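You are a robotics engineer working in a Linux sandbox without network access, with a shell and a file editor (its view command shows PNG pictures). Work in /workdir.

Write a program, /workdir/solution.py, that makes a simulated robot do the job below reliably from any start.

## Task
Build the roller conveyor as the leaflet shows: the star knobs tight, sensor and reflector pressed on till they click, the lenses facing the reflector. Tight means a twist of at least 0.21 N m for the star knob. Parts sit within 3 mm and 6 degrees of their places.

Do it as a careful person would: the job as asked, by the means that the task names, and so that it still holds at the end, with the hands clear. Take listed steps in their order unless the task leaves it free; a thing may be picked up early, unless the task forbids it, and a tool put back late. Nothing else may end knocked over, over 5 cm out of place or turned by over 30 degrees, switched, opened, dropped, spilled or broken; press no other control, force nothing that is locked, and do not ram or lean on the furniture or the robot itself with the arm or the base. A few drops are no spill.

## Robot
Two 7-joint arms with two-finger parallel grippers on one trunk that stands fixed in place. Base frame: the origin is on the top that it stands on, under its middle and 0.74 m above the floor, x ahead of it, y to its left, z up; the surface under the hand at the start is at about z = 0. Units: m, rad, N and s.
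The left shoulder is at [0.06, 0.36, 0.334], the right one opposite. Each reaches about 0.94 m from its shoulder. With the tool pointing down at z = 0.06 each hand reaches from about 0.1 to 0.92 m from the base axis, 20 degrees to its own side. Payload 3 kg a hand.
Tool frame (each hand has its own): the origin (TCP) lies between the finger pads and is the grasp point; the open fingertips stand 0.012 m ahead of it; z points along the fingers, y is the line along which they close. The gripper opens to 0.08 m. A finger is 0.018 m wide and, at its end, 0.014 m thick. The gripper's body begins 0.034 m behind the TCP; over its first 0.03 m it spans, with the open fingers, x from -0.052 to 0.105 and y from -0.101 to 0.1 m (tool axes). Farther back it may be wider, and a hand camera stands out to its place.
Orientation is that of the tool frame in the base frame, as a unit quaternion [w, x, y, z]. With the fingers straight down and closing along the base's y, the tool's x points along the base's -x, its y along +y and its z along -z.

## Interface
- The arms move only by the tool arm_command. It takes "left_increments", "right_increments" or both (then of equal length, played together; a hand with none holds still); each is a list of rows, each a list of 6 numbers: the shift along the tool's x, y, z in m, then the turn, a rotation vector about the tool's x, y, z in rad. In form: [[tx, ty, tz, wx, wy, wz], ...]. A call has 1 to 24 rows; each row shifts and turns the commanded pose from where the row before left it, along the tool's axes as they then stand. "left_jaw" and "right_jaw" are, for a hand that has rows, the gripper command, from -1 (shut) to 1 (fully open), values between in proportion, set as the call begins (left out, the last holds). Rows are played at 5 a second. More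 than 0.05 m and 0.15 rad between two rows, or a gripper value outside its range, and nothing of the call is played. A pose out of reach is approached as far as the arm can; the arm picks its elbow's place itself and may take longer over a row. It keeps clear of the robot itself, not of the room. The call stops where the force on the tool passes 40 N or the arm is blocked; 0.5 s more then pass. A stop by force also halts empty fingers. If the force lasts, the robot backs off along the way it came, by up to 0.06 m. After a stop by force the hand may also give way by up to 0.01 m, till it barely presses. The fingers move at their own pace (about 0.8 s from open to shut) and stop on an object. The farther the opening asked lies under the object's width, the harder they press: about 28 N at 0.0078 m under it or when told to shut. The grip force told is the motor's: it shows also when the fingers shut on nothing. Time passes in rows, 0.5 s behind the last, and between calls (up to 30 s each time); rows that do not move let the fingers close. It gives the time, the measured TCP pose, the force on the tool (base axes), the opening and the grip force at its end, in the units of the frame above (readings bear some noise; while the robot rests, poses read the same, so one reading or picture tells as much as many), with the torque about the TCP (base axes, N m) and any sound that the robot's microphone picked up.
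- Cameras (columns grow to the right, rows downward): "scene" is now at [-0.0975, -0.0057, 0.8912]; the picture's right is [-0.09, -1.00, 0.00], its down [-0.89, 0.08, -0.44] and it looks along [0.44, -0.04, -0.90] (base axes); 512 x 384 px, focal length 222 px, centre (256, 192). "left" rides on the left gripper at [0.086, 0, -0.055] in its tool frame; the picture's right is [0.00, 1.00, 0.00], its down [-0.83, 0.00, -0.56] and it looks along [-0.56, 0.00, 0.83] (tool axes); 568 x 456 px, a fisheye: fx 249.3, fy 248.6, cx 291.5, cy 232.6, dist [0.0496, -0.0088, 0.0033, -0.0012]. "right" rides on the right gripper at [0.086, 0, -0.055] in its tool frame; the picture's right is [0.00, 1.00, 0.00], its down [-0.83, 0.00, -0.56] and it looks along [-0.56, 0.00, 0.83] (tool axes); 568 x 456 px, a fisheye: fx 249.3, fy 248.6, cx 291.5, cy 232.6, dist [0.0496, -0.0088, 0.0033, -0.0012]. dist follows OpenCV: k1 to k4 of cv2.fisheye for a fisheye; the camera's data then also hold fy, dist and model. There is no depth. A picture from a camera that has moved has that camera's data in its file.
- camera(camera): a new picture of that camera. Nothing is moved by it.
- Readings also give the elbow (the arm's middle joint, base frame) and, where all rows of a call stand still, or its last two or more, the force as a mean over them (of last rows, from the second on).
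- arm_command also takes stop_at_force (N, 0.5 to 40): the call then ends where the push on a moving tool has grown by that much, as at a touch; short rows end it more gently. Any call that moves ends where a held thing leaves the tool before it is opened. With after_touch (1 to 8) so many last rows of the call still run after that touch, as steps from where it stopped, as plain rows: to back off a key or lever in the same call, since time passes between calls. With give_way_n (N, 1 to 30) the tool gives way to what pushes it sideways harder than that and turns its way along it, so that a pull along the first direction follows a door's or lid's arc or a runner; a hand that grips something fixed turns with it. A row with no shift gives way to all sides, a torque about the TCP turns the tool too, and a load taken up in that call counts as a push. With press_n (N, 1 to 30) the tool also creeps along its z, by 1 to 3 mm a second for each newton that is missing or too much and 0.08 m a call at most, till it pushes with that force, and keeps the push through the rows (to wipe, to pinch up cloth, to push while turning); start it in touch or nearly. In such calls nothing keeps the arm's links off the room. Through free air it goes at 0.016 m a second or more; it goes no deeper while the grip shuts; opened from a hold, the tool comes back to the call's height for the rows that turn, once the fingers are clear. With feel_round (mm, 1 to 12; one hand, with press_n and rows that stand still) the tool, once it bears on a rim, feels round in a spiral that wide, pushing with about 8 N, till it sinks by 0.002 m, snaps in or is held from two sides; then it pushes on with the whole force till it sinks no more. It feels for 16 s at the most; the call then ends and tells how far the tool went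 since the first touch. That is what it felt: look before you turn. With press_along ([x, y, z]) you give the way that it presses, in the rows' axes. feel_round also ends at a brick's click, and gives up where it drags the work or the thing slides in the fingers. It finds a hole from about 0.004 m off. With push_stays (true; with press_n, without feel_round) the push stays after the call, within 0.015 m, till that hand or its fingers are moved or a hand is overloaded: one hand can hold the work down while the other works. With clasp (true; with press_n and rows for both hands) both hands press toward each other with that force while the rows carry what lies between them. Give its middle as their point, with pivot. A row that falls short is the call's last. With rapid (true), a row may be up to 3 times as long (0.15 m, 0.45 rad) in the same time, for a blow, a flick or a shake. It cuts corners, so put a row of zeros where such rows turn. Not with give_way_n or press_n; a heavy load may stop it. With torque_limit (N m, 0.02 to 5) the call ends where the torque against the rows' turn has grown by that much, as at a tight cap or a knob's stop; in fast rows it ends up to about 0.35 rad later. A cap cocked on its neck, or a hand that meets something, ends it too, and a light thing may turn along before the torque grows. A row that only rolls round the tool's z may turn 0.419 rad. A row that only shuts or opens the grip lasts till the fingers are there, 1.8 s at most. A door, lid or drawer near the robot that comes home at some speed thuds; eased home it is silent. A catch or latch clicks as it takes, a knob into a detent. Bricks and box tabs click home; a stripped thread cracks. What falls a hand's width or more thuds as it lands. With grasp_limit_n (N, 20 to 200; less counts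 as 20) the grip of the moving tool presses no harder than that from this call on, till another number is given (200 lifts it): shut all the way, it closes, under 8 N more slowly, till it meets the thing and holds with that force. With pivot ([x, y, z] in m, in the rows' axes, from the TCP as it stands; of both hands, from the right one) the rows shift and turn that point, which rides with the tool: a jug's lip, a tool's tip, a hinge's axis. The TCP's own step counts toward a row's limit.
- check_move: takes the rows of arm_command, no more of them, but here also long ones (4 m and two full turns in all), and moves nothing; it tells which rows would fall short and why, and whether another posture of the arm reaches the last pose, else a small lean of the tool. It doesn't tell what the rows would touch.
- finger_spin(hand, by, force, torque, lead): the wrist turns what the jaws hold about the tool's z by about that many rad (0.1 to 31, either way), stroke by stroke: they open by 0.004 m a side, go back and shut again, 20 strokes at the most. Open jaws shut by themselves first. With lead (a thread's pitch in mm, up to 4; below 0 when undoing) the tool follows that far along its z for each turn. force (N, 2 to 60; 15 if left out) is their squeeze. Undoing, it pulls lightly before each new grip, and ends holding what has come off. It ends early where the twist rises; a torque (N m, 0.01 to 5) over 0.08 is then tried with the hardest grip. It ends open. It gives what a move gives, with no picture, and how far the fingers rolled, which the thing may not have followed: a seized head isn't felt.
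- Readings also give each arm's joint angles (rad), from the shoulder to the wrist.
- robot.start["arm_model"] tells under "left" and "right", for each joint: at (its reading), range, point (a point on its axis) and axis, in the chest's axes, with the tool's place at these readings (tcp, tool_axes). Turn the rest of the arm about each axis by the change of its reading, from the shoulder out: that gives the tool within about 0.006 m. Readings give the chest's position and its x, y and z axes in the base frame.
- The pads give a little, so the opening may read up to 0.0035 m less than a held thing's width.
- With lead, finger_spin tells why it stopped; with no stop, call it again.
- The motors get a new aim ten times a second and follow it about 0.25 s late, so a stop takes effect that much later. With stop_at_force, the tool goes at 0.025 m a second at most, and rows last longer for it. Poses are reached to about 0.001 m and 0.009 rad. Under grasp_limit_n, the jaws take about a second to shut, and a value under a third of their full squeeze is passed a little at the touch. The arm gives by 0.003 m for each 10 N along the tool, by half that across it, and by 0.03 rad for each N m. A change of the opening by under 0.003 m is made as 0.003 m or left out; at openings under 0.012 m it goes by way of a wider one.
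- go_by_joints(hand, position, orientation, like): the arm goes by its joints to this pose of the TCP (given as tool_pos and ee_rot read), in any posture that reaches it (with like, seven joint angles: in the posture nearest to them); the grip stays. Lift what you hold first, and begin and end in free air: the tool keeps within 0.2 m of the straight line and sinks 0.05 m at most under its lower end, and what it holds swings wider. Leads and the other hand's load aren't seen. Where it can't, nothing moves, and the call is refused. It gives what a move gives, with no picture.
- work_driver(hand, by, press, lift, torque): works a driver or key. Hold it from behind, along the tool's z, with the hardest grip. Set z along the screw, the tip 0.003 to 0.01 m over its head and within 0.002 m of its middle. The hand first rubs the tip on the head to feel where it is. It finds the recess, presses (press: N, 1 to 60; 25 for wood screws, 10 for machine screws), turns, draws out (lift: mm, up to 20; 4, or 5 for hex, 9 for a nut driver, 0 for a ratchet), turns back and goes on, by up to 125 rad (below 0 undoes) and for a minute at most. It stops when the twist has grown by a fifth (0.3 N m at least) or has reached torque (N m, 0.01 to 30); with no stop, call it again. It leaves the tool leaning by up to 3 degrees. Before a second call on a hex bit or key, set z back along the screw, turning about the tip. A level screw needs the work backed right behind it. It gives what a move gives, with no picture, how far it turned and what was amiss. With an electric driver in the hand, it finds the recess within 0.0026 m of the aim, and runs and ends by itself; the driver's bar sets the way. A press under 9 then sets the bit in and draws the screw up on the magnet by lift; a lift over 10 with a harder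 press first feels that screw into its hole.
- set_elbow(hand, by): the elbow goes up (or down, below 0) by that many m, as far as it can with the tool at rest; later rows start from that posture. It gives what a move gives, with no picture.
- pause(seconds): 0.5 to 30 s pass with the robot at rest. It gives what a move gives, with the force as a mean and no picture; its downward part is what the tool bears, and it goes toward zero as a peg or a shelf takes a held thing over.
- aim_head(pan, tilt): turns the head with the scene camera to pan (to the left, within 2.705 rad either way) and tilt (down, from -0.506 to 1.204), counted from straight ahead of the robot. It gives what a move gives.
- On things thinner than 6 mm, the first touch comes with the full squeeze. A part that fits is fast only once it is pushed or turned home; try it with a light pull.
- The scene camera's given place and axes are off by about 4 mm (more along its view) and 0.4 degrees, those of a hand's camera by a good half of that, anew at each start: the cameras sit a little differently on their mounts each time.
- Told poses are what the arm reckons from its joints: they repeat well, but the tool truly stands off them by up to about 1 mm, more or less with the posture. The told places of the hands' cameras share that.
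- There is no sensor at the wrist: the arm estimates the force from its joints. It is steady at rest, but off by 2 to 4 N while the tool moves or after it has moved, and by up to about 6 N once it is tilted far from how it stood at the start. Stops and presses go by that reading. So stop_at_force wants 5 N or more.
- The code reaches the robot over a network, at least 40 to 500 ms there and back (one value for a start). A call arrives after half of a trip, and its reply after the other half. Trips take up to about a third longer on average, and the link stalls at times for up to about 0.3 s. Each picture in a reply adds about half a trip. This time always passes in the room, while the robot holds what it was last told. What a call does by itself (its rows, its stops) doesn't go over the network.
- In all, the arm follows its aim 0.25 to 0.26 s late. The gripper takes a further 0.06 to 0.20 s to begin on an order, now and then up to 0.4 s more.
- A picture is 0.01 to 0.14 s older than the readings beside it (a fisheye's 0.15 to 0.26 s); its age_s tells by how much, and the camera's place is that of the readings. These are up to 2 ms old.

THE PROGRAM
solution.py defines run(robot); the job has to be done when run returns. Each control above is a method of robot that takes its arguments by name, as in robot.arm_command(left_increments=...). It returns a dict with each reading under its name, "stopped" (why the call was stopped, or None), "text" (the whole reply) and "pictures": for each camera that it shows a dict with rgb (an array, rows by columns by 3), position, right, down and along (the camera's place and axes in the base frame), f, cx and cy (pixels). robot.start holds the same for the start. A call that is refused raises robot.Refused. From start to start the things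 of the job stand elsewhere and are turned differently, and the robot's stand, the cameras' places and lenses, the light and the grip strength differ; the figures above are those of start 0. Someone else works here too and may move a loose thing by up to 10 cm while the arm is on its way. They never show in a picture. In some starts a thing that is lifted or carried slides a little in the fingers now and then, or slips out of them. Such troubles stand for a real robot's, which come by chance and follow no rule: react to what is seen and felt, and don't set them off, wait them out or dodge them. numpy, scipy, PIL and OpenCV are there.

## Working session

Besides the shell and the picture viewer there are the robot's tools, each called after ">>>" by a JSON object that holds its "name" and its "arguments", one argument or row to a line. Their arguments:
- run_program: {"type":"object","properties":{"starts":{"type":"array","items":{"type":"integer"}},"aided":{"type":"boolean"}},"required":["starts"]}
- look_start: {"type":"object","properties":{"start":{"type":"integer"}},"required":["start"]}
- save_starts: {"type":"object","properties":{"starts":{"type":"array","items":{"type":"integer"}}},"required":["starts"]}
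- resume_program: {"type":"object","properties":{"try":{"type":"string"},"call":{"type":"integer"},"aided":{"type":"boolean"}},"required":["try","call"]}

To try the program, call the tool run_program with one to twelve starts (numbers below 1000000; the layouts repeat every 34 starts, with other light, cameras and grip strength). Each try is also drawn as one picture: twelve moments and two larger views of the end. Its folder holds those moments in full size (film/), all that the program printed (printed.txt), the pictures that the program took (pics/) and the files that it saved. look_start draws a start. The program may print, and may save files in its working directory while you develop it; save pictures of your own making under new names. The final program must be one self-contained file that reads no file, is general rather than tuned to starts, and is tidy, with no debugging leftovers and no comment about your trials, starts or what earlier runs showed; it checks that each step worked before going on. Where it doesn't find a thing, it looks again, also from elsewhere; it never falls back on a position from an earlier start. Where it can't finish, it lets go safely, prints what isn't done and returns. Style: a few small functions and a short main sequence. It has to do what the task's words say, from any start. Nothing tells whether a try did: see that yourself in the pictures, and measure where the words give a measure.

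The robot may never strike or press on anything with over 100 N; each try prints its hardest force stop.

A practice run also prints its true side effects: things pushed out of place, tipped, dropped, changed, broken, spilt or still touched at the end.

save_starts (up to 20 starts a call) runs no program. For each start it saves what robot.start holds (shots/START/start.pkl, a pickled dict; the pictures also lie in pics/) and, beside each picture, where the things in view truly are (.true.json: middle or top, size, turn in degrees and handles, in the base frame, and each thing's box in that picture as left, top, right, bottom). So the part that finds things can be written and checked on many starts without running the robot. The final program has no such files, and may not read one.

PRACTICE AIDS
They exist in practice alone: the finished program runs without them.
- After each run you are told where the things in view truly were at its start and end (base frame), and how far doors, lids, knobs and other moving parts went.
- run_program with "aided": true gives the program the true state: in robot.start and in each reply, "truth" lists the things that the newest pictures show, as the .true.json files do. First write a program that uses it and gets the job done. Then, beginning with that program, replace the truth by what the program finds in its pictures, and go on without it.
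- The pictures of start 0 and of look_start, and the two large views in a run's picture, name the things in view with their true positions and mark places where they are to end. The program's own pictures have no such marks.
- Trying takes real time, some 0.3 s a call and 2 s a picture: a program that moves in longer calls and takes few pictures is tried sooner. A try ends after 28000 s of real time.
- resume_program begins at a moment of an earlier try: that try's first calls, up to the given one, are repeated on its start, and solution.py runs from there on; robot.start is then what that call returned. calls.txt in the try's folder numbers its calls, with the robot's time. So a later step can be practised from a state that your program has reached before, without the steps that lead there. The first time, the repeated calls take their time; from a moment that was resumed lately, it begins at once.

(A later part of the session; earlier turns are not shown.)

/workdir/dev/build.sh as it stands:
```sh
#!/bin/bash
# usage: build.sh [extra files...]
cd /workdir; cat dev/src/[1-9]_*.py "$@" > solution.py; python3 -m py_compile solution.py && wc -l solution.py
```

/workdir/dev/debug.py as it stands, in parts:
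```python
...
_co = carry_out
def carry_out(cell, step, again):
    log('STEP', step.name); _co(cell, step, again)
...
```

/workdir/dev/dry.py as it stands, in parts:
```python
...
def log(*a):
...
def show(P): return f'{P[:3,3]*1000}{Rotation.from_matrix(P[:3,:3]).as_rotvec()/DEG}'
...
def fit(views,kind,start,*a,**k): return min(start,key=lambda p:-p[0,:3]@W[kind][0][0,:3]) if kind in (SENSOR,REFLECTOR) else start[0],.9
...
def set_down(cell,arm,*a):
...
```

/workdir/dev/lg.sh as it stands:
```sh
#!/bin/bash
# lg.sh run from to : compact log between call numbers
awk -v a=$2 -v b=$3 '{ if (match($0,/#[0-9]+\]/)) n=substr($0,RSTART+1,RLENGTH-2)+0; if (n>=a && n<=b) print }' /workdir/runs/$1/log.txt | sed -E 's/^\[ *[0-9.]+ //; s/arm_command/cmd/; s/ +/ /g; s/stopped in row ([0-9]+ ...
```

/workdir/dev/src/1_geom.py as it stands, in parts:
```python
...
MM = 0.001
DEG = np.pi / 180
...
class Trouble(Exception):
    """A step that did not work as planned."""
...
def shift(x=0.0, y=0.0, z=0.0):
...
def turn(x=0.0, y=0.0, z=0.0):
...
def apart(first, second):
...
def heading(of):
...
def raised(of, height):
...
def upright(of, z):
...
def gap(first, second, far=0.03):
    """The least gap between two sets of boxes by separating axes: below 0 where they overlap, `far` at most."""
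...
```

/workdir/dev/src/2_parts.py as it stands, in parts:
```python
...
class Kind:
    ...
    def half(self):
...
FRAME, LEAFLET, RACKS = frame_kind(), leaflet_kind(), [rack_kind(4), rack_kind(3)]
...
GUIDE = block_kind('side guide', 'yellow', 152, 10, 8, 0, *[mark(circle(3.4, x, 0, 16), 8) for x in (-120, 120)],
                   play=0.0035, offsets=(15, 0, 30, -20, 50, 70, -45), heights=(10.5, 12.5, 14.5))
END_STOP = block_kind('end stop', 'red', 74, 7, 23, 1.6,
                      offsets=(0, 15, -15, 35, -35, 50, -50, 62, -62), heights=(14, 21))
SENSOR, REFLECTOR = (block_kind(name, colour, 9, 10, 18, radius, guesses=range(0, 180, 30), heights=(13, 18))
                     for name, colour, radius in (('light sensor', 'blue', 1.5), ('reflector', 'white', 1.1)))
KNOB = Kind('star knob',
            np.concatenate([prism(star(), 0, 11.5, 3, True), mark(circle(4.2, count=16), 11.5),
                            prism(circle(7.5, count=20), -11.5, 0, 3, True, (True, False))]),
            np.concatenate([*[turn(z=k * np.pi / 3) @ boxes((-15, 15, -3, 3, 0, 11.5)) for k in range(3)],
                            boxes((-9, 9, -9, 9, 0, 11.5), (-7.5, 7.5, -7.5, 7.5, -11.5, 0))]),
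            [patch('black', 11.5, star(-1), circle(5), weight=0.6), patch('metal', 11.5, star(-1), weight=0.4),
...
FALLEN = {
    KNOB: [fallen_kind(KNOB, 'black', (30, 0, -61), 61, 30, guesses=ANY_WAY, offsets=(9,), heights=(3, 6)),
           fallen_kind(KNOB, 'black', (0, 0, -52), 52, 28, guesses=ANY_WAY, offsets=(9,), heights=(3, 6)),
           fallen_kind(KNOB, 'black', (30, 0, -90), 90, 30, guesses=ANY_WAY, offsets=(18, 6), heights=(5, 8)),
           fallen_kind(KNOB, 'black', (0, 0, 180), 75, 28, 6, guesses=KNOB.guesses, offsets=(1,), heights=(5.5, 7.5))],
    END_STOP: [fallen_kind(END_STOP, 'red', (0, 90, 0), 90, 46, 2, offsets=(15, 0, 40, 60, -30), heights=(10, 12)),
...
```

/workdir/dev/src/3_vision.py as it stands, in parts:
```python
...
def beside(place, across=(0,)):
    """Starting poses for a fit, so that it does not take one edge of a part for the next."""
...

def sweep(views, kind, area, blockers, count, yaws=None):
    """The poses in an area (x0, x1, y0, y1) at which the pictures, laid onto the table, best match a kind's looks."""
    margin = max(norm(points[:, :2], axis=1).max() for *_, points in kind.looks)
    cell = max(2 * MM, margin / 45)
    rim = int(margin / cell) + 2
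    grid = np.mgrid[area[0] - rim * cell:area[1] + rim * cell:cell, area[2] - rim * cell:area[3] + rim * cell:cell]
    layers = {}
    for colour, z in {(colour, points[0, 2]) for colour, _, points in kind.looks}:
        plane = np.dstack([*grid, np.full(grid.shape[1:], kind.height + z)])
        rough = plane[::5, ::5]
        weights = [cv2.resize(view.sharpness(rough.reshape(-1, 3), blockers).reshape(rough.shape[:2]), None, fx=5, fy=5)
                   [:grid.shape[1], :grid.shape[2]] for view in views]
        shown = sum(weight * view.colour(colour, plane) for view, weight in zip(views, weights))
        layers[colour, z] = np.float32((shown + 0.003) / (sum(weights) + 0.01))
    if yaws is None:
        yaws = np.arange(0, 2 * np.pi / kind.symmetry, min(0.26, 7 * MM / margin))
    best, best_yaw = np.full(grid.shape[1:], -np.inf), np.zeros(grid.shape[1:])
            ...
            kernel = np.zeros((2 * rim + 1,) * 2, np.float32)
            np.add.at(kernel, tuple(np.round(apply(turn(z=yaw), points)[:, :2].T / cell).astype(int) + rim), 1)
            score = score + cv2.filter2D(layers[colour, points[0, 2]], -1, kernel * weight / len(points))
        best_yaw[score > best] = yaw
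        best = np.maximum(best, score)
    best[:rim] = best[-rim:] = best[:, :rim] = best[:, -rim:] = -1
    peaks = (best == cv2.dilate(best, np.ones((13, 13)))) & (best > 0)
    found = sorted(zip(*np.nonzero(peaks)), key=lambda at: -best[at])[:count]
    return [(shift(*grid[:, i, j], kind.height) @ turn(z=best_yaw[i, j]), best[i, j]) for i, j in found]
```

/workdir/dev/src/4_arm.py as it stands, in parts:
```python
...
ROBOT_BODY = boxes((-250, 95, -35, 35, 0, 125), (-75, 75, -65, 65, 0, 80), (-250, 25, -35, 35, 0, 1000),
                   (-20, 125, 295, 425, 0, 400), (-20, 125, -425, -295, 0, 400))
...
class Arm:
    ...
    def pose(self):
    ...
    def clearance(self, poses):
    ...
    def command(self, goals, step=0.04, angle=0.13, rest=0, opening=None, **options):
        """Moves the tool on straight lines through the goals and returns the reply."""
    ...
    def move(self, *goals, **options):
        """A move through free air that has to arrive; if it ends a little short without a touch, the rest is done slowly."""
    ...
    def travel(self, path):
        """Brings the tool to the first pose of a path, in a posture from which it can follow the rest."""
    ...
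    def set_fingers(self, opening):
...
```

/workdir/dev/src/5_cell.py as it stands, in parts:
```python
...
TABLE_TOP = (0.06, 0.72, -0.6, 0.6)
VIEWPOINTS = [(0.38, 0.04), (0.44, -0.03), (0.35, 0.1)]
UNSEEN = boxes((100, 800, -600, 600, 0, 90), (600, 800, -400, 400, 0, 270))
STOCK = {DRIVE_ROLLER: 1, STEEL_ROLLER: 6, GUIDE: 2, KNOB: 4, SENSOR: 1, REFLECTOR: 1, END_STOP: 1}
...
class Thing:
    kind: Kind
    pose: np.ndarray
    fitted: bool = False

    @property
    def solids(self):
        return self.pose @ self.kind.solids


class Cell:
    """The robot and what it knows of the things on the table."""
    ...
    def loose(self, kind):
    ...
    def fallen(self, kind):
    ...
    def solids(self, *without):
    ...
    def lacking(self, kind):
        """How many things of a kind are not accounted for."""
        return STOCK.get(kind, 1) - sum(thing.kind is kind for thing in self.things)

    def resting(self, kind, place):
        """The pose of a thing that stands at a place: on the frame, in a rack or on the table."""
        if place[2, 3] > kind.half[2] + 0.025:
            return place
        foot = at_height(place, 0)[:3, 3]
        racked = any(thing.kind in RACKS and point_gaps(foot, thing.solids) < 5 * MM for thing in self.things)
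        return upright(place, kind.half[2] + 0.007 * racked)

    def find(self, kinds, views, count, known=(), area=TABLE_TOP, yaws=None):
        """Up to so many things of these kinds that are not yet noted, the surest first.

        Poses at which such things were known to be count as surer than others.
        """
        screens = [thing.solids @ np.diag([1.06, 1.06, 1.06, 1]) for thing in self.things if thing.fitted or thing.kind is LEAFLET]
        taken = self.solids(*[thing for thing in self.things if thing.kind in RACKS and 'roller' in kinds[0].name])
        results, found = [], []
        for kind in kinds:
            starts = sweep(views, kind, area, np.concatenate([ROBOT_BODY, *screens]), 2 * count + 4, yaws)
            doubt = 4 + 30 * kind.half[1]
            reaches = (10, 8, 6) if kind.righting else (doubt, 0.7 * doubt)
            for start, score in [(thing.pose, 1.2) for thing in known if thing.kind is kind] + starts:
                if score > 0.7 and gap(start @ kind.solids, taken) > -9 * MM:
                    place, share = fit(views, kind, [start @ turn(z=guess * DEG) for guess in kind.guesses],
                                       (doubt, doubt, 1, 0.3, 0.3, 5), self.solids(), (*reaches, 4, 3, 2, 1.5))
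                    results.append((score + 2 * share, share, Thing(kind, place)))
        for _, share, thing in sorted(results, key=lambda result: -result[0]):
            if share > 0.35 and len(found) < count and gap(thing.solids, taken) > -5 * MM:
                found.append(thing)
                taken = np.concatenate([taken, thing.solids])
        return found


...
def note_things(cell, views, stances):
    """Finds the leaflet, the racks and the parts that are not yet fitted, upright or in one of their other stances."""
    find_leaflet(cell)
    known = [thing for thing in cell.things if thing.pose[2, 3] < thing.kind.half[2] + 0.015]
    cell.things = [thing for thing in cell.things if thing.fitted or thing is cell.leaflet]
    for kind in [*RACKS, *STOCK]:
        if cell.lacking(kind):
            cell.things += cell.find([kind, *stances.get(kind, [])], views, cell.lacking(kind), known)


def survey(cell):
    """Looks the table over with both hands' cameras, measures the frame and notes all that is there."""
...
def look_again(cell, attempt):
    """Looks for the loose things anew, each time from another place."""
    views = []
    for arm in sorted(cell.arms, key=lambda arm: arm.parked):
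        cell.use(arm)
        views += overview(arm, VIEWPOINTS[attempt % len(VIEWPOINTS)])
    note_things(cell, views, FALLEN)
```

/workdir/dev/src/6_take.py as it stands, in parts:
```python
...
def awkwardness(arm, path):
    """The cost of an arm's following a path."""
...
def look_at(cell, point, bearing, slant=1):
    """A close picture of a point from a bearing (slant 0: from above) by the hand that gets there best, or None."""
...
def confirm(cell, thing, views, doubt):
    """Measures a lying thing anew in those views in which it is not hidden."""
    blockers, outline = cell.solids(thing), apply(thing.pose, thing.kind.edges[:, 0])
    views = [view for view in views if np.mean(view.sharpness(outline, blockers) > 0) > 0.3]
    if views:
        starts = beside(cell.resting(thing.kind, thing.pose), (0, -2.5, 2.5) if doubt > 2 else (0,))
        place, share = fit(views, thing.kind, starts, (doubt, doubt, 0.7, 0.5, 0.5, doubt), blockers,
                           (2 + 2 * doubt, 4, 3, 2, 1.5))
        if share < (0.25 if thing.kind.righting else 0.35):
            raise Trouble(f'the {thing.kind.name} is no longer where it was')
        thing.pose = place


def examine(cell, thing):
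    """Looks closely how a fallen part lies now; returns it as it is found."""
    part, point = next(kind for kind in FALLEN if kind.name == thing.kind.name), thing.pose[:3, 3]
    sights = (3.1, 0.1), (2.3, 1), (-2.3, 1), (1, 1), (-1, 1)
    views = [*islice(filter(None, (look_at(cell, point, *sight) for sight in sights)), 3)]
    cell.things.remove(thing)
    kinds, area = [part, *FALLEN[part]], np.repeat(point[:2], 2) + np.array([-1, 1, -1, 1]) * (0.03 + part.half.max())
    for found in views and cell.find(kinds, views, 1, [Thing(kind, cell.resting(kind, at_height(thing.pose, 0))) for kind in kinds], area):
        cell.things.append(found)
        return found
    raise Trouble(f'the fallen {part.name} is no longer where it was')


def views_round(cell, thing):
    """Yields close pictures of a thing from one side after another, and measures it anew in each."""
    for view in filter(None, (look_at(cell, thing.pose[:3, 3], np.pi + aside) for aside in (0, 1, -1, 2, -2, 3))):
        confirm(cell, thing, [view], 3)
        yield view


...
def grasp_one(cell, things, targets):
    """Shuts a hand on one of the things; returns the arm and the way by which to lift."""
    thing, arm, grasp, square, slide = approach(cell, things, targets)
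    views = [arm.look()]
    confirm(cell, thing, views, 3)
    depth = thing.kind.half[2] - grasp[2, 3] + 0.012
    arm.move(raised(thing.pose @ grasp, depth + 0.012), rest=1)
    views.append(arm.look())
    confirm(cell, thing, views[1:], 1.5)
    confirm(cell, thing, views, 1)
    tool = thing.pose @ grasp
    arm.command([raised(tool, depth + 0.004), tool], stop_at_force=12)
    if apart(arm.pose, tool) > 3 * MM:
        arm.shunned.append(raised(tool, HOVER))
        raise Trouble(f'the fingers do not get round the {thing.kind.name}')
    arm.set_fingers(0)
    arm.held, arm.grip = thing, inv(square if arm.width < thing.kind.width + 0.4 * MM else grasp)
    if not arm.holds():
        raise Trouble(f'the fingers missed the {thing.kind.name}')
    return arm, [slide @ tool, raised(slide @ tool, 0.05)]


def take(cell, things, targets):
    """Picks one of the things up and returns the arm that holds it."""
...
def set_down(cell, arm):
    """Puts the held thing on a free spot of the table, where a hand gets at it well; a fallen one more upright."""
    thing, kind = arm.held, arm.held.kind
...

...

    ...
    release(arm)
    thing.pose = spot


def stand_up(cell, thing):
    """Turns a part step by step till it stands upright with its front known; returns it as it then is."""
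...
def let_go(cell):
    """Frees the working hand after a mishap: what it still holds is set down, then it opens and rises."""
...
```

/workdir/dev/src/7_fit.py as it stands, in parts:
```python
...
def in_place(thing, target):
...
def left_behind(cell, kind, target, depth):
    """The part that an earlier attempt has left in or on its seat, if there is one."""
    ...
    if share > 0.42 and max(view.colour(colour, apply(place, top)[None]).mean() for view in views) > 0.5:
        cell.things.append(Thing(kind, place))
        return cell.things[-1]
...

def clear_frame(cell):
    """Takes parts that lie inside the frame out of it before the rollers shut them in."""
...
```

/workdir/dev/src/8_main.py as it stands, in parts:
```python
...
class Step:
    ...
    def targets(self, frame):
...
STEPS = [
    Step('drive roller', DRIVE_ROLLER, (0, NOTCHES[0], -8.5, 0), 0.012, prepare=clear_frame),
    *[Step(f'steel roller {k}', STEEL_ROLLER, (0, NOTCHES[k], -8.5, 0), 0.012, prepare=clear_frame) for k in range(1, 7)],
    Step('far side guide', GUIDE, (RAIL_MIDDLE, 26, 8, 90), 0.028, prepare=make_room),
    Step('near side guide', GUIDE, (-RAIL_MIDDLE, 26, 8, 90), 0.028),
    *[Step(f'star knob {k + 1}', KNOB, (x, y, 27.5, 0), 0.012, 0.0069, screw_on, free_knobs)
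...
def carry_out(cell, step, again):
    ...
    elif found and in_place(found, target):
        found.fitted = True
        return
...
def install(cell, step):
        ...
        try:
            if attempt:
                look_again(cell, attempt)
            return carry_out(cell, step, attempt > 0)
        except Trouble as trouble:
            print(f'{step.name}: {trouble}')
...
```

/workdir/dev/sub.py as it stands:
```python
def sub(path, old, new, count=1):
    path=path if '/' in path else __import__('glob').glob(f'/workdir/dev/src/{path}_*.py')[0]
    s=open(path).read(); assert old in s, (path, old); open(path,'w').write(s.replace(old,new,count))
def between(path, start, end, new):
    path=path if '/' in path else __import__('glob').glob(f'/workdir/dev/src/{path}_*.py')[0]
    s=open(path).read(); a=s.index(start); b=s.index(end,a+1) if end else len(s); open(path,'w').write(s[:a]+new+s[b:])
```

View /workdir/v/a.png

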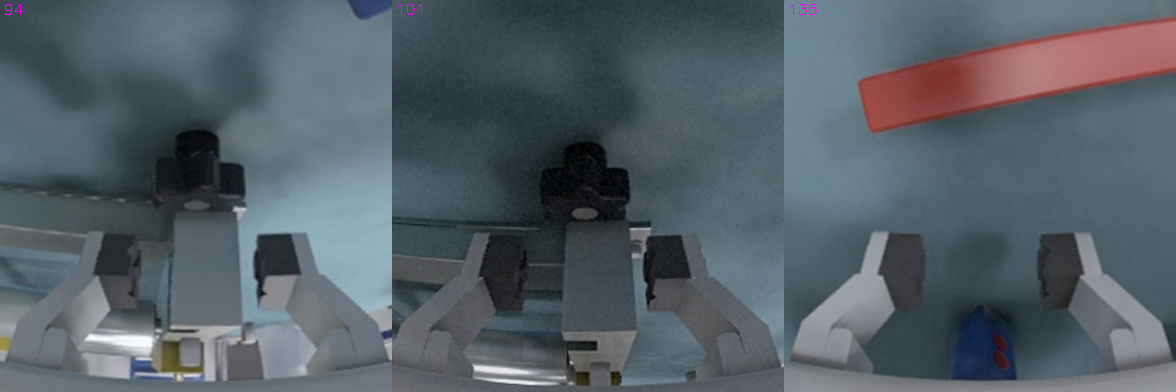

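```bash
cd /workdir && n=$(grep -m1 "PRINT far side" runs/034_start137/log.txt | sed -E 's/.*#([0-9]+)\].*/\1/'); dev/lg.sh 034_start137 $((n-4)) $n 170; n=$(grep -m1 "left the tool" runs/034_start137/log.txt | sed -E 's/.*#([0-9]+)\].*/\1/'); dev/lg.sh 034_start137 $((n-8)) $((n+2)) 150; echo; n=$(grep -m1 "left the tool" runs/034_start156/log.txt | sed -E 's/.*#([0-9]+)\].*/\1/');  dev/lg.sh 034_start156 $((n-2)) $((n+70)) 170 | grep -v "find [^s]\|find si\|find sta\|look \|go_by" | cut -c1-220 | head -60
```

```text
#206] cmd right 14  [200.3 86.9 82.3] F [-0.2 0.9 0.3] T 0.23 w 0.0266 
#207] look right 54
#207] fit side guide [54] [-0.42 0.3 -0.22][-0.01 -0.01 -0.24] 0.90 ERR [ 0.1 0.5 -0.2] yaw -0.3 tilt 0.0/0
#208] cmd right 3  [199.6 86.3 39.7] F [-0.6 0.2 -1.3] T -0.03 w 0.0266 
#209] look right 55
#209] fit side guide [55] [ 2.34 -4.74 0.01][-1.25 -0.04 4.09] 0.50 ERR [-57.9 -19.4 -0.4] yaw -0.2 tilt 1.3/0
#209] fit side guide [54, 55] [-0.32 -0.03 -0.27][-1.25 0.34 -0. ] 0.32 ERR [-58.2 -19.4 -1. ] yaw -0.2 tilt 1.3/0
#209] PRINT far side guide: the side guide is no longer where it was
#241] look right 62
#241] fit side guide [62] [-0.65 -0.06 -0.39][ 0. 0.1 -0.23] 0.90 ERR [-0.4 0.5 -0.4] yaw -0.2 tilt 0.1/0
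#242] cmd right 3  [175.7 157.9 39.1] F [-0.5 -0.1 0.8] T 0.13 w 0.0266 
#243] look right 63
#243] fit side guide [63] [-2.9 0.06 -0.48][ 0. -0.18 -0.02] 0.92 ERR [-3.3 0.5 -0.5] yaw -0.2 tilt 0.2/0
#243] fit side guide [62, 63] [ 3.47 -0.02 -0.85][0.03 0.13 0.01] 0.88 ERR [ 0.2 0.5 -0.8] yaw -0.2 tilt 0.1/0
#244] cmd right 2 {saf: 12} [175.4 158.8 21.9] F [-0.3 -0.9 0.1] T 0.2 w 0.0266 
#245] cmd right 1 {right_jaw: -1.0} [175.3 158.9 22. ] F [-0.9 -1. 0.9] T 0.26 w 0.0196 
#246] cmd right 4  [176.8 159.1 72.4] F [ 3.4 0.5 -1.5] T -0.39 w 0.0196 
#247] look right 64
#247] fit side guide [64] [-0. 0.46 0. ][-0. 0. 0.29] 0.52 ERR [1. 1.5 1.8] yaw 1.2 tilt 0.5/10
#247] fit side guide [64] [-0.04 -0.02 -2.84][-0.12 9.6 -1.28] 0.95 ERR [ 1.1 1.1 -0.9] yaw -0.5 tilt 10.0/10
#249] cmd right 13  [440.7 70.4 122.4] F [-0.3 -1. -0.2] T 0.15 w 0.0 STOP10 the held thing left the tool {q: array([ 0.41, 0.4 , 0.41, 2.2 , -0.09, 0
#249] PRINT far side guide: the right hand was held up: STOP10 the held thing left the tool
#250] cmd right 1  [440.2 70.5 150.1] F [ 0.3 0. -1.4] T -0.09 w 0.0 

#171] fit steel roller [43] [0.15 0.25 0.01][ 0. 0. -0.1] 0.58 ERR [ 0.2 0.1 -1.6] yaw 0.2 tilt 0.6/0
#171] fit steel roller [43] [-0.54 0.27 0.54][-0. 2.5 -0.05] 0.59 ERR [-0.4 0.1 -1.1] yaw 0.3 tilt 2.0/0
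#173] cmd right 13  [ 415.8 -105.1 140.3] F [ 0.7 -1.8 -2.1] T 0.03 w 0.0 STOP8 the held thing left the tool {q: array([ 0.29, 0.04, 0.33, 2.61, -0.04, 0.49, 0.39])}
#173] PRINT steel roller 5: the right hand was held up: STOP8 the held thing left the tool
#174] cmd right 1  [ 415.4 -105.2 149.6] F [-0.5 1. -2.5] T -0.06 w 0.0 
#176] cmd right 13  [ 439.8 -350.2 279.3] F [ 2.1 -0.9 -2.2] T -0.21 w 0.0 
#179] cmd right 12  [479.7 -29.4 239.8] F [ 1.2 -0.3 -3.1] T -0.13 w 0.0 
#182] cmd right 24  [ 360.3 -720.1 380.2] F [-1.1 -1.5 -0.1] T -0.03 w 0.0 
#184] cmd left 16  [438.6 289.6 278.8] F [ 0.8 -0.7 -1.5] T 0.01 w 0.0315 
#187] cmd left 12  [478.2 -30.4 238.1] F [ 0.6 0.7 -1. ] T 0.12 w 0.0315 
#190] cmd left 12  [497.2 43.5 370.2] F [0.7 0.9 0.7] T 0.14 w 0.0315 
#191] find steel roller [44, 45, 46, 47] [[ 478.28 -351.57 17.6 ][ 0.09 -0.17 55.78], [ 369.2 -175.36 20.4 ][ 0.07 -0.05 104.91]]
#191] STEP steel roller 5
#193] cmd left 21  [359.3 720.4 381.9] F [ 1. -0.7 0.2] T 0.05 w 0.0315 
#194] cmd right 1 {right_jaw: -0.22499999999999998} [ 360.3 -719.8 380.2] F [-0.6 0.1 -2.3] T -0.34 w 0.0309 
#197] cmd right 6  [ 373.4 -190. 84.6] F [-2.1 -1.2 -0.9] T -0.28 w 0.0309 
#198] fit steel roller [49] [3.18 0.61 0.38][ 0.01 0.12 -0.04] 0.35 ERR [ -3. 2.1 -11.1] yaw 1.9 tilt 0.1/60
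#199] cmd right 2  [ 371.4 -187.6 49. ] F [-0.1 -1.8 -0.7] T -0.04 w 0.0309 
#200] fit steel roller [50] [1.19 0.98 0.58][ 0.01 -0.16 0.84] 0.45 ERR [ -1.8 3.1 -10.9] yaw 2.7 tilt 0.2/60
#200] fit steel roller [49, 50] [ 2.36 -0.95 0.26][ 0.05 -0.22 -0.82] 0.40 ERR [ 0.5 2.1 -11.2] yaw 1.9 tilt 0.2/60
#201] cmd right 2 {saf: 12} [ 370.2 -183.3 16.6] F [ 0.6 0.7 -0.5] T -0.06 w 0.0309 
#202] cmd right 1 {right_jaw: -1.0} [ 370.5 -183.3 16.7] F [ 2.1 -1.2 -1.2] T -0.19 w 0.0246 
#203] cmd right 4  [ 391.4 -204.9 66.2] F [-0.5 -0.9 -4.4] T -0.18 w 0.0246 
#204] fit steel roller [51] [ 1.17 0.57 -0.04][-0. -0.04 -0.37] 0.38 ERR [ 1.8 0.8 -11.8] yaw 1.5 tilt 0.2/60
#204] fit steel roller [51] [ 0.09 -2.14 7.28][ 0.32 -7.86 -3.13] 0.59 ERR [ 0.3 -1.9 -4.6] yaw -1.3 tilt 8.0/60
#204] PRINT steel roller 5: there is no free spot for the steel roller
#205] cmd right 2 {saf: 12} [ 391.1 -204.2 107. ] F [ 0. 0.2 -7.1] T -0.27 w 0.0246 
#206] cmd right 3 {saf: 8} [ 391.7 -205. 16. ] F [ 0.3 -1.1 -3.9] T -0.01 w 0.0246 STOP3 touch 
#207] cmd right 1 {right_jaw: -0.18499999999999994} [ 391.7 -205. 16.2] F [ 0.4 -1.4 -2.5] T -0.05 w 0.0324 
#208] cmd right 4  [ 391.5 -205.4 150.1] F [ 0.2 0.9 -2.4] T -0.06 w 0.0324 
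#210] cmd right 22  [ 350.2 -219.9 279.6] F [ 1.1 -0.8 -1.5] T -0.17 w 0.0324 
#213] cmd right 12  [389.9 99.8 240. ] F [ 1. -1.6 -1.8] T -0.23 w 0.0324 
#216] cmd right 24  [ 360.4 -681.1 380.2] F [ 0.7 -0.6 -2.7] T 0.04 w 0.0324 
#217] cmd right 3  [ 358.8 -720.2 380.6] F [-0.7 2.1 -2.2] T -0.37 w 0.0324 
#219] cmd left 13  [349.5 419.6 279.1] F [ 1. -0.7 -0.7] T 0.11 w 0.0315 
#222] cmd left 12  [390.4 99.8 241. ] F [ 0.7 -1.1 -0.6] T 0.01 w 0.0315 
#225] cmd left 11  [497.2 44.2 370. ] F [0.4 1.2 0. ] T 0.18 w 0.0315 
#226] find steel roller [52, 53, 54, 55] [[ 477.57 -351.55 19.6 ][-0.02 0.05 55.92], [ 383.71 -191.35 14.97][ -0.22 0.15 104.01]]
#226] STEP steel roller 5
#228] cmd left 21  [358.7 720.8 380.1] F [ 1.4 -0.5 0.4] T 0.15 w 0.0315 
#229] cmd right 1 {right_jaw: -0.22499999999999998} [ 359. -720.1 380.4] F [ 0.3 -0.3 -1.1] T -0.28 w 0.0324 
#231] cmd right 24  [ 387.5 -205.5 267.3] F [ 1.8 -0.6 -1.5] T -0.18 w 0.0324 
#232] cmd right 6  [ 387.3 -207. 79.2] F [ 0.6 1.9 -0.3] T -0.11 w 0.0324 
#233] fit steel roller [57] [-1.84 -0.28 -0.5 ][-0.03 -0.13 1.01] 0.44 ERR [ 1. 0.3 -0. ] yaw 0.0 tilt 0.1/71
#234] cmd right 2  [ 387.6 -208.1 48.3] F [ 0.4 -0.3 0.1] T -0.05 w 0.0324 
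#235] fit steel roller [58] [-1.1 -0.04 -0.5 ][ 0. 0.18 -0.06] 0.47 ERR [-0. 0.3 0. ] yaw -0.0 tilt 0.2/71
#235] fit steel roller [57, 58] [-0. 0.02 -0.54][-0.02 0.66 0.08] 0.44 ERR [-0.1 0.3 -0. ] yaw 0.0 tilt 0.7/71
#236] cmd right 2 {saf: 12} [ 388.2 -209.2 15.9] F [ 1.3 0.6 -1.3] T -0.22 w 0.0324 
#237] cmd right 1 {right_jaw: -1.0} [ 388.2 -209.2 16. ] F [ 1.9 0.3 -0.8] T -0.22 w 0.024 
#238] cmd right 4  [ 388.4 -219.3 65.9] F [-0.4 -1.4 -3.3] T -0.19 w 0.024 
#239] fit steel roller [59] [ 0.36 0.13 -0.01][-0. -0.01 -0.31] 0.51 ERR [-0.6 -0.2 -0.3] yaw -0.4 tilt 0.7/72
#239] fit steel roller [59] [-0.1 0.02 0.3 ][-0.01 0.97 -0.27] 0.51 ERR [-1.1 -0.3 -0. ] yaw -0.3 tilt 1.7/72
#241] cmd right 16  [ 575. -424.8 57. ] F [ 2.2 -0.9 -1.6] T -0.24 w 0.024 
#242] cmd right 1  [ 574.7 -425.1 36.6] F [ 0.1 -0.2 -2.1] T 0.03 w 0.024 
#243] cmd right 11 {saf: 6} [ 574.7 -425.3 16.5] F [ 1.7 0.2 -1.7] T -0.17 w 0.024 STOP11 touch 
```

```bash
cd /workdir && cp -r dev/src dev/src_bak10 && PYTHONPATH=dev python3 - <<'E'
from sub import *
sub('3',"def sweep(views, kind, area, blockers, count, yaws=None):\n    \"\"\"The poses in an area (x0, x1, y0, y1) at which the pictures, laid onto the table, best match a kind's looks.\"\"\"",
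 "def sweep(views, kind, area, blockers, count, yaws=None, floor=0.0):\n    \"\"\"The poses in an area (x0, x1, y0, y1) at which the pictures, laid onto a level floor, best match a kind's looks.\"\"\"")
sub('3',"np.full(grid.shape[1:], kind.height + z)","np.full(grid.shape[1:], floor + kind.height + z)")
sub('3',"shift(*grid[:, i, j], kind.height)","shift(*grid[:, i, j], floor + kind.height)")
sub('5',"    fitted: bool = False\n","    fitted: bool = False\n    perched: bool = False  # on or against other things, at any height and slant\n")
sub('5',"UNSEEN = ","PERCHES = (0.015, 0.03, 0.045, 0.06, 0.075)\nUNSEEN = ")
sub('5',"sum(thing.kind is kind for thing in self.things)","sum(thing.kind is kind for thing in self.things) - len(self.fallen(kind))")
sub('5','''        """The pose of a thing that stands at a place: on the frame, in a rack or on the table."""
        if place[2, 3] > kind.half[2] + 0.025:
            return place
''','''        """The pose of a thing that stands at a place in a rack or on the table."""
''')
between('5','    def find(self','        for _, share, thing in sorted','''    def find(self, kinds, views, count, known=(), area=TABLE_TOP, yaws=None, floors=(0,)):
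        """Up to so many things of these kinds that are not yet noted, the surest first.

        Poses at which such things were known to be count as surer than others. A floor over 0 is for perched things.
        """
        screens = [thing.solids @ np.diag([1.06, 1.06, 1.06, 1]) for thing in self.things if thing.fitted or thing.kind is LEAFLET]
        taken = self.solids(*[thing for thing in self.things if thing.kind in RACKS and 'roller' in kinds[0].name])
        results, found = [], []
        for kind, floor in product(kinds, floors):
            starts = sweep(views, kind, area, np.concatenate([ROBOT_BODY, *screens]), 2 * count + 4, yaws, floor)
            doubt = 4 + 30 * kind.half[1]
            spread = (doubt, doubt, 8, 15, 15, 8) if floor else (doubt, doubt, 1, 0.3, 0.3, 5)
            reaches = (10, 8, 6) if kind.righting or floor else (doubt, 0.7 * doubt)
            for start, score in [(thing.pose, 1.2) for thing in known if thing.kind is kind and not floor] + starts:
                if score > (0.45 if floor else 0.7) and gap(start @ kind.solids, taken) > -9 * MM:
                    place, share = fit(views, kind, [start @ turn(z=guess * DEG) for guess in kind.guesses],
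                                       spread, self.solids(), (*reaches, 4, 3, 2, 1.5))
                    results.append((score + 2 * share, share, Thing(kind, place, perched=floor > 0)))
''')
sub('5',"if thing.pose[2, 3] < thing.kind.half[2] + 0.015]","if thing.pose[2, 3] < thing.kind.half[2] + 0.015 and not thing.perched]")
sub('5','''each time from another place."""''','''each time from another place; returns the views."""''')
sub('5',"    note_things(cell, views, FALLEN)\n","    note_things(cell, views, FALLEN)\n    return views\n")
sub('6',"starts = beside(cell.resting(thing.kind, thing.pose), ","starts = beside(thing.pose if thing.perched else cell.resting(thing.kind, thing.pose),\n                        ")
sub('6',"(0.25 if thing.kind.righting else 0.35)","0.22")
between('6','def examine','def views_round','''def examine(cell, thing):
    """Looks closely how a fallen part lies now; returns it as it is found."""
    part, point = next(kind for kind in STOCK if kind.name == thing.kind.name), thing.pose[:3, 3]
    sights = (3.1, 0.1), (2.3, 1), (-2.3, 1), (1, 1), (-1, 1)
    views = [*islice(filter(None, (look_at(cell, point, *sight) for sight in sights)), 3)]
    cell.things.remove(thing)
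    kinds, area = [part, *FALLEN.get(part, [])], np.repeat(point[:2], 2) + np.array([-1, 1, -1, 1]) * (0.03 + part.half.max())
    known = [Thing(kind, cell.resting(kind, thing.pose)) for kind in kinds if not thing.perched]
    floors = np.maximum(point[2] - thing.kind.height + np.array([-8, 0, 8]) * MM, MM) if thing.perched else [0]
    for found in views and cell.find(kinds, views, 1, known, area, floors=floors):
        cell.things.append(found)
        return found
    raise Trouble(f'the fallen {part.name} is no longer where it was')


''')
sub('6',"arm.move(raised(thing.pose @ grasp, depth + 0.012), rest=1)","arm.move(thing.pose @ raised(grasp, depth + 0.012), rest=1)")
sub('6',"arm.command([raised(tool, depth + 0.004), tool], stop_at_force=12)","arm.command([thing.pose @ raised(grasp, depth + 0.004), tool], stop_at_force=12)")
sub('6',"    thing.pose = spot\n","    thing.pose, thing.perched = spot, False\n")
sub('7',"cell.things.append(Thing(kind, place))","cell.things.append(Thing(kind, place, perched=True))")
sub('7','def clear_frame','''def strayed(cell, kind, views):
    """The part that has fallen onto the frame or against other things, if there is one."""
    for thing in cell.find([kind, *FALLEN.get(kind, [])], views, 2, floors=PERCHES):
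        cell.things.append(thing)
        with suppress(Trouble):
            return examine(cell, thing)
    return None


def clear_frame''')
between('8','def carry_out','        found.fitted = True','''def carry_out(cell, step, views):
    """Fits a part; after a mishap, with new views of the table, first one that is missing there."""
    if step.prepare:
        step.prepare(cell)
    target, found = step.targets(cell.frame.pose)[0], None
    if views and cell.lacking(step.kind):
        found = left_behind(cell, step.kind, target, step.depth) or strayed(cell, step.kind, views)
    at_seat = found and found.kind is step.kind and norm((found.pose - target)[:2, 3]) < 5 * MM
    if at_seat and step.kind is KNOB:
        arm, seat = grasp_one(cell, [found], [])[0], upright(found.pose, target[2, 3])
    elif at_seat and in_place(found, target):
''')
sub('8','''            if attempt:
                look_again(cell, attempt)
            return carry_out(cell, step, attempt > 0)
''','''            return carry_out(cell, step, look_again(cell, attempt) if attempt else [])
''')
E
cat > dev/m_drop.py <<'E'


def all_truth():
    return SHOTS[-1]['truth'] or []
RNG = []
_carry = carry
DROP = []
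def carry(arm, ranking, height):
    if not DROP: return _carry(arm, ranking, height)
    DROP.pop(); cell = arm.cell; rng = RNG[0]; now = arm.pose @ arm.grip; kind = arm.held.kind
    for _ in range(12):
        wide = 90 if kind.half[0] > .05 else 80
        spot = cell.frame.pose @ shift(rng.uniform(-wide, 60) * MM, rng.uniform(-170, 190) * MM, rng.uniform(.06, .11))
        yaw = rng.uniform(-.7, .7) + (heading(now) if rng.random() < .5 else np.pi / 2 * (kind is GUIDE))
        spot = spot @ turn(z=yaw) @ turn(x=rng.normal(0, .15)) @ turn(y=rng.normal(0, .15))
        tool = spot @ inv(arm.grip)
        if arm.clearance(tool[None]) < .01 or awkwardness(arm, [tool]) > 2: continue
        try: arm.travel([tool])
        except NoWay: continue
        arm.set_fingers(kind.width + .03)
        arm.command([], rest=3)
        log('PRINT dropped', kind.name, spot[:3, 3] * 1e3)
        raise Trouble('test drop')
    raise Trouble('no drop')
def truth_of(thing):
    c = [t for s in SHOTS[-3:][::-1] for t in s['truth'] or [] if t['name'] == thing.kind.name and norm(thing.pose[:3, 3] - t['centre']) < .03]
    return c and (np.round(np.array(c[0]['centre']) * 1000), c[0]['tilt'])
_ex = examine
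def examine(cell, thing):
    n = len(SHOTS); r = _ex(cell, thing); log('PRINT examined', n, r.kind.name, r.kind.righting, r.perched, show(r.pose), truth_of(r)); return r
_la = look_again
def look_again(cell, attempt):
    n = len(SHOTS); r = _la(cell, attempt)
    odd = {(t['name'], tuple(t['centre']), t['tilt']) for s in SHOTS[n:] for t in s['truth'] or [] if t['name'] == NOW[0].name
           and not any(apart(u.pose, shift(*t['centre'])) < .004 for u in cell.things)}
    log('PRINT again', n, odd); return r
NOW = [None]
def run(robot):
    cell = Cell(robot); survey(cell)
    rng = np.random.default_rng(int(cell.things[-1].pose[0, 3] * 1e5)); RNG.append(rng)
    drops = [*rng.choice(np.arange(2, 7), 2, replace=False), 7, 8]
    for k, step in enumerate(STEPS[:9]):
        NOW[0] = step.kind
        if k in drops: DROP.append(1)
        for attempt in range(4):
            try:
                carry_out(cell, step, look_again(cell, attempt) if attempt else []); break
            except Trouble as trouble:
                log('PRINT', step.name, trouble); let_go(cell)
        else:
            log('PRINT GAVE UP'); break
    for kind in (KNOB, END_STOP, SENSOR, KNOB, REFLECTOR):
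        NOW[0] = kind; log('STEP', kind.name)
        try:
            arm = take(cell, cell.loose(kind)[:1], []); DROP[:] = [1]; carry(arm, [], 0)
        except (Trouble, IndexError) as trouble:
            let_go(cell)
        for attempt in range(1, 3):
            try:
                views = look_again(cell, attempt)
                found = cell.lacking(kind) and strayed(cell, kind, views)
                if not found:
                    log('PRINT not perched', cell.lacking(kind), [(t.kind.righting, np.round(t.pose[:3, 3] * 1e3)) for t in cell.fallen(kind)]); break
                if not found.kind.righting: set_down(cell, take(cell, [stand_up(cell, found)], []))
                else: found = stand_up(cell, found)
                log('PRINT UP', kind.name, np.round(found.pose[:3, 3] * 1e3)); break
            except Trouble as trouble:
                log('PRINT', trouble); let_go(cell)
E
dev/build.sh dev/m_drop.py dev/debug.py; OMP_NUM_THREADS=1 timeout 500 python3 dev/dry.py - 5 2>&1 | tail -3; grep -n "perched\|resting" dev/src/*.py | cut -c1-140
```

```text
1945 solution.py
5 ok sim702s real67s calls342 push0 sensor[ 281 -403] r yaw-14 tilt[ 0 45] off[-3. 21.] slide[0 0] room22.9 2s | stop[ 206 -314] r yaw96 tilt[ 0 65] off[54. 16.] slide[0 0] room6.7 4s | setdown[ 560 -450]
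dev/src/5_cell.py:15:    perched: bool = False  # on or against other things, at any height and slant
dev/src/5_cell.py:71:    def resting(self, kind, place):
dev/src/5_cell.py:80:        Poses at which such things were known to be count as surer than others. A floor over 0 is for perched things.
dev/src/5_cell.py:94:                    results.append((score + 2 * share, share, Thing(kind, place, perched=floor > 0)))
dev/src/5_cell.py:150:    known = [thing for thing in cell.things if thing.pose[2, 3] < thing.kind.half[2] + 0.015 and not thing.perched]
dev/src/6_take.py:161:        starts = beside(thing.pose if thing.perched else cell.resting(thing.kind, thing.pose),
dev/src/6_take.py:177:    known = [Thing(kind, cell.resting(kind, thing.pose)) for kind in kinds if not thing.perched]
dev/src/6_take.py:178:    floors = np.maximum(point[2] - thing.kind.height + np.array([-8, 0, 8]) * MM, MM) if thing.perched else [0]
dev/src/6_take.py:361:    thing.pose, thing.perched = spot, False
dev/src/7_fit.py:142:        cell.things.append(Thing(kind, place, perched=True))
```

```bash
cd /workdir; ls; ls dev dev/src; cat dev/build.sh; cat dev/m_drop.py; ls runs | tail -5; wc -l dev/src/*
```

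```text
__pycache__
dev
pics
runs
shots
solution.py
start0
v
dev:
ba.pkl
ba.py
build.sh
cal.pkl
chk.py
crop.py
data.py
debug.py
dry.py
dry_extra.py
fallen.py
geo.py
kin.py
leaf.pkl
lg.sh
lib0.py
m_drop.py
m_exp1.py
m_survey.py
m_tumble.py
m_twist.py
mont.py
ov.py
redo.py
slid.py
src
src_bak10
src_bak6
src_bak7
src_bak8
src_bak9
sub.py
tov.py

dev/src:
1_geom.py
2_parts.py
3_vision.py
4_arm.py
5_cell.py
6_take.py
7_fit.py
8_main.py
#!/bin/bash
# usage: build.sh [extra files...]
cd /workdir; cat dev/src/[1-9]_*.py "$@" > solution.py; python3 -m py_compile solution.py && wc -l solution.py


def all_truth():
    return SHOTS[-1]['truth'] or []
RNG = []
_carry = carry
DROP = []
def carry(arm, ranking, height):
    if not DROP: return _carry(arm, ranking, height)
    DROP.pop(); cell = arm.cell; rng = RNG[0]; now = arm.pose @ arm.grip; kind = arm.held.kind
    for _ in range(12):
        wide = 90 if kind.half[0] > .05 else 80
        spot = cell.frame.pose @ shift(rng.uniform(-wide, 60) * MM, rng.uniform(-170, 190) * MM, rng.uniform(.06, .11))
        yaw = rng.uniform(-.7, .7) + (heading(now) if rng.random() < .5 else np.pi / 2 * (kind is GUIDE))
        spot = spot @ turn(z=yaw) @ turn(x=rng.normal(0, .15)) @ turn(y=rng.normal(0, .15))
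        tool = spot @ inv(arm.grip)
        if arm.clearance(tool[None]) < .01 or awkwardness(arm, [tool]) > 2: continue
        try: arm.travel([tool])
        except NoWay: continue
        arm.set_fingers(kind.width + .03)
        arm.command([], rest=3)
        log('PRINT dropped', kind.name, spot[:3, 3] * 1e3)
        raise Trouble('test drop')
    raise Trouble('no drop')
def truth_of(thing):
    c = [t for s in SHOTS[-3:][::-1] for t in s['truth'] or [] if t['name'] == thing.kind.name and norm(thing.pose[:3, 3] - t['centre']) < .03]
    return c and (np.round(np.array(c[0]['centre']) * 1000), c[0]['tilt'])
_ex = examine
def examine(cell, thing):
    n = len(SHOTS); r = _ex(cell, thing); log('PRINT examined', n, r.kind.name, r.kind.righting, r.perched, show(r.pose), truth_of(r)); return r
_la = look_again
def look_again(cell, attempt):
    n = len(SHOTS); r = _la(cell, attempt)
    odd = {(t['name'], tuple(t['centre']), t['tilt']) for s in SHOTS[n:] for t in s['truth'] or [] if t['name'] == NOW[0].name
           and not any(apart(u.pose, shift(*t['centre'])) < .004 for u in cell.things)}
    log('PRINT again', n, odd); return r
NOW = [None]
def run(robot):
    cell = Cell(robot); survey(cell)
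    rng = np.random.default_rng(int(cell.things[-1].pose[0, 3] * 1e5)); RNG.append(rng)
    drops = [*rng.choice(np.arange(2, 7), 2, replace=False), 7, 8]
    for k, step in enumerate(STEPS[:9]):
        NOW[0] = step.kind
        if k in drops: DROP.append(1)
        for attempt in range(4):
            try:
                carry_out(cell, step, look_again(cell, attempt) if attempt else []); break
            except Trouble as trouble:
                log('PRINT', step.name, trouble); let_go(cell)
        else:
            log('PRINT GAVE UP'); break
    for kind in (KNOB, END_STOP, SENSOR, KNOB, REFLECTOR):
        NOW[0] = kind; log('STEP', kind.name)
        try:
            arm = take(cell, cell.loose(kind)[:1], []); DROP[:] = [1]; carry(arm, [], 0)
        except (Trouble, IndexError) as trouble:
            let_go(cell)
        for attempt in range(1, 3):
            try:
                views = look_again(cell, attempt)
                found = cell.lacking(kind) and strayed(cell, kind, views)
                if not found:
                    log('PRINT not perched', cell.lacking(kind), [(t.kind.righting, np.round(t.pose[:3, 3] * 1e3)) for t in cell.fallen(kind)]); break
                if not found.kind.righting: set_down(cell, take(cell, [stand_up(cell, found)], []))
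                else: found = stand_up(cell, found)
                log('PRINT UP', kind.name, np.round(found.pose[:3, 3] * 1e3)); break
            except Trouble as trouble:
                log('PRINT', trouble); let_go(cell)
034_start145
034_start150
034_start151
034_start154
034_start156
  158 dev/src/1_geom.py
  214 dev/src/2_parts.py
  177 dev/src/3_vision.py
  336 dev/src/4_arm.py
  183 dev/src/5_cell.py
  405 dev/src/6_take.py
  207 dev/src/7_fit.py
   85 dev/src/8_main.py
 1765 total
```

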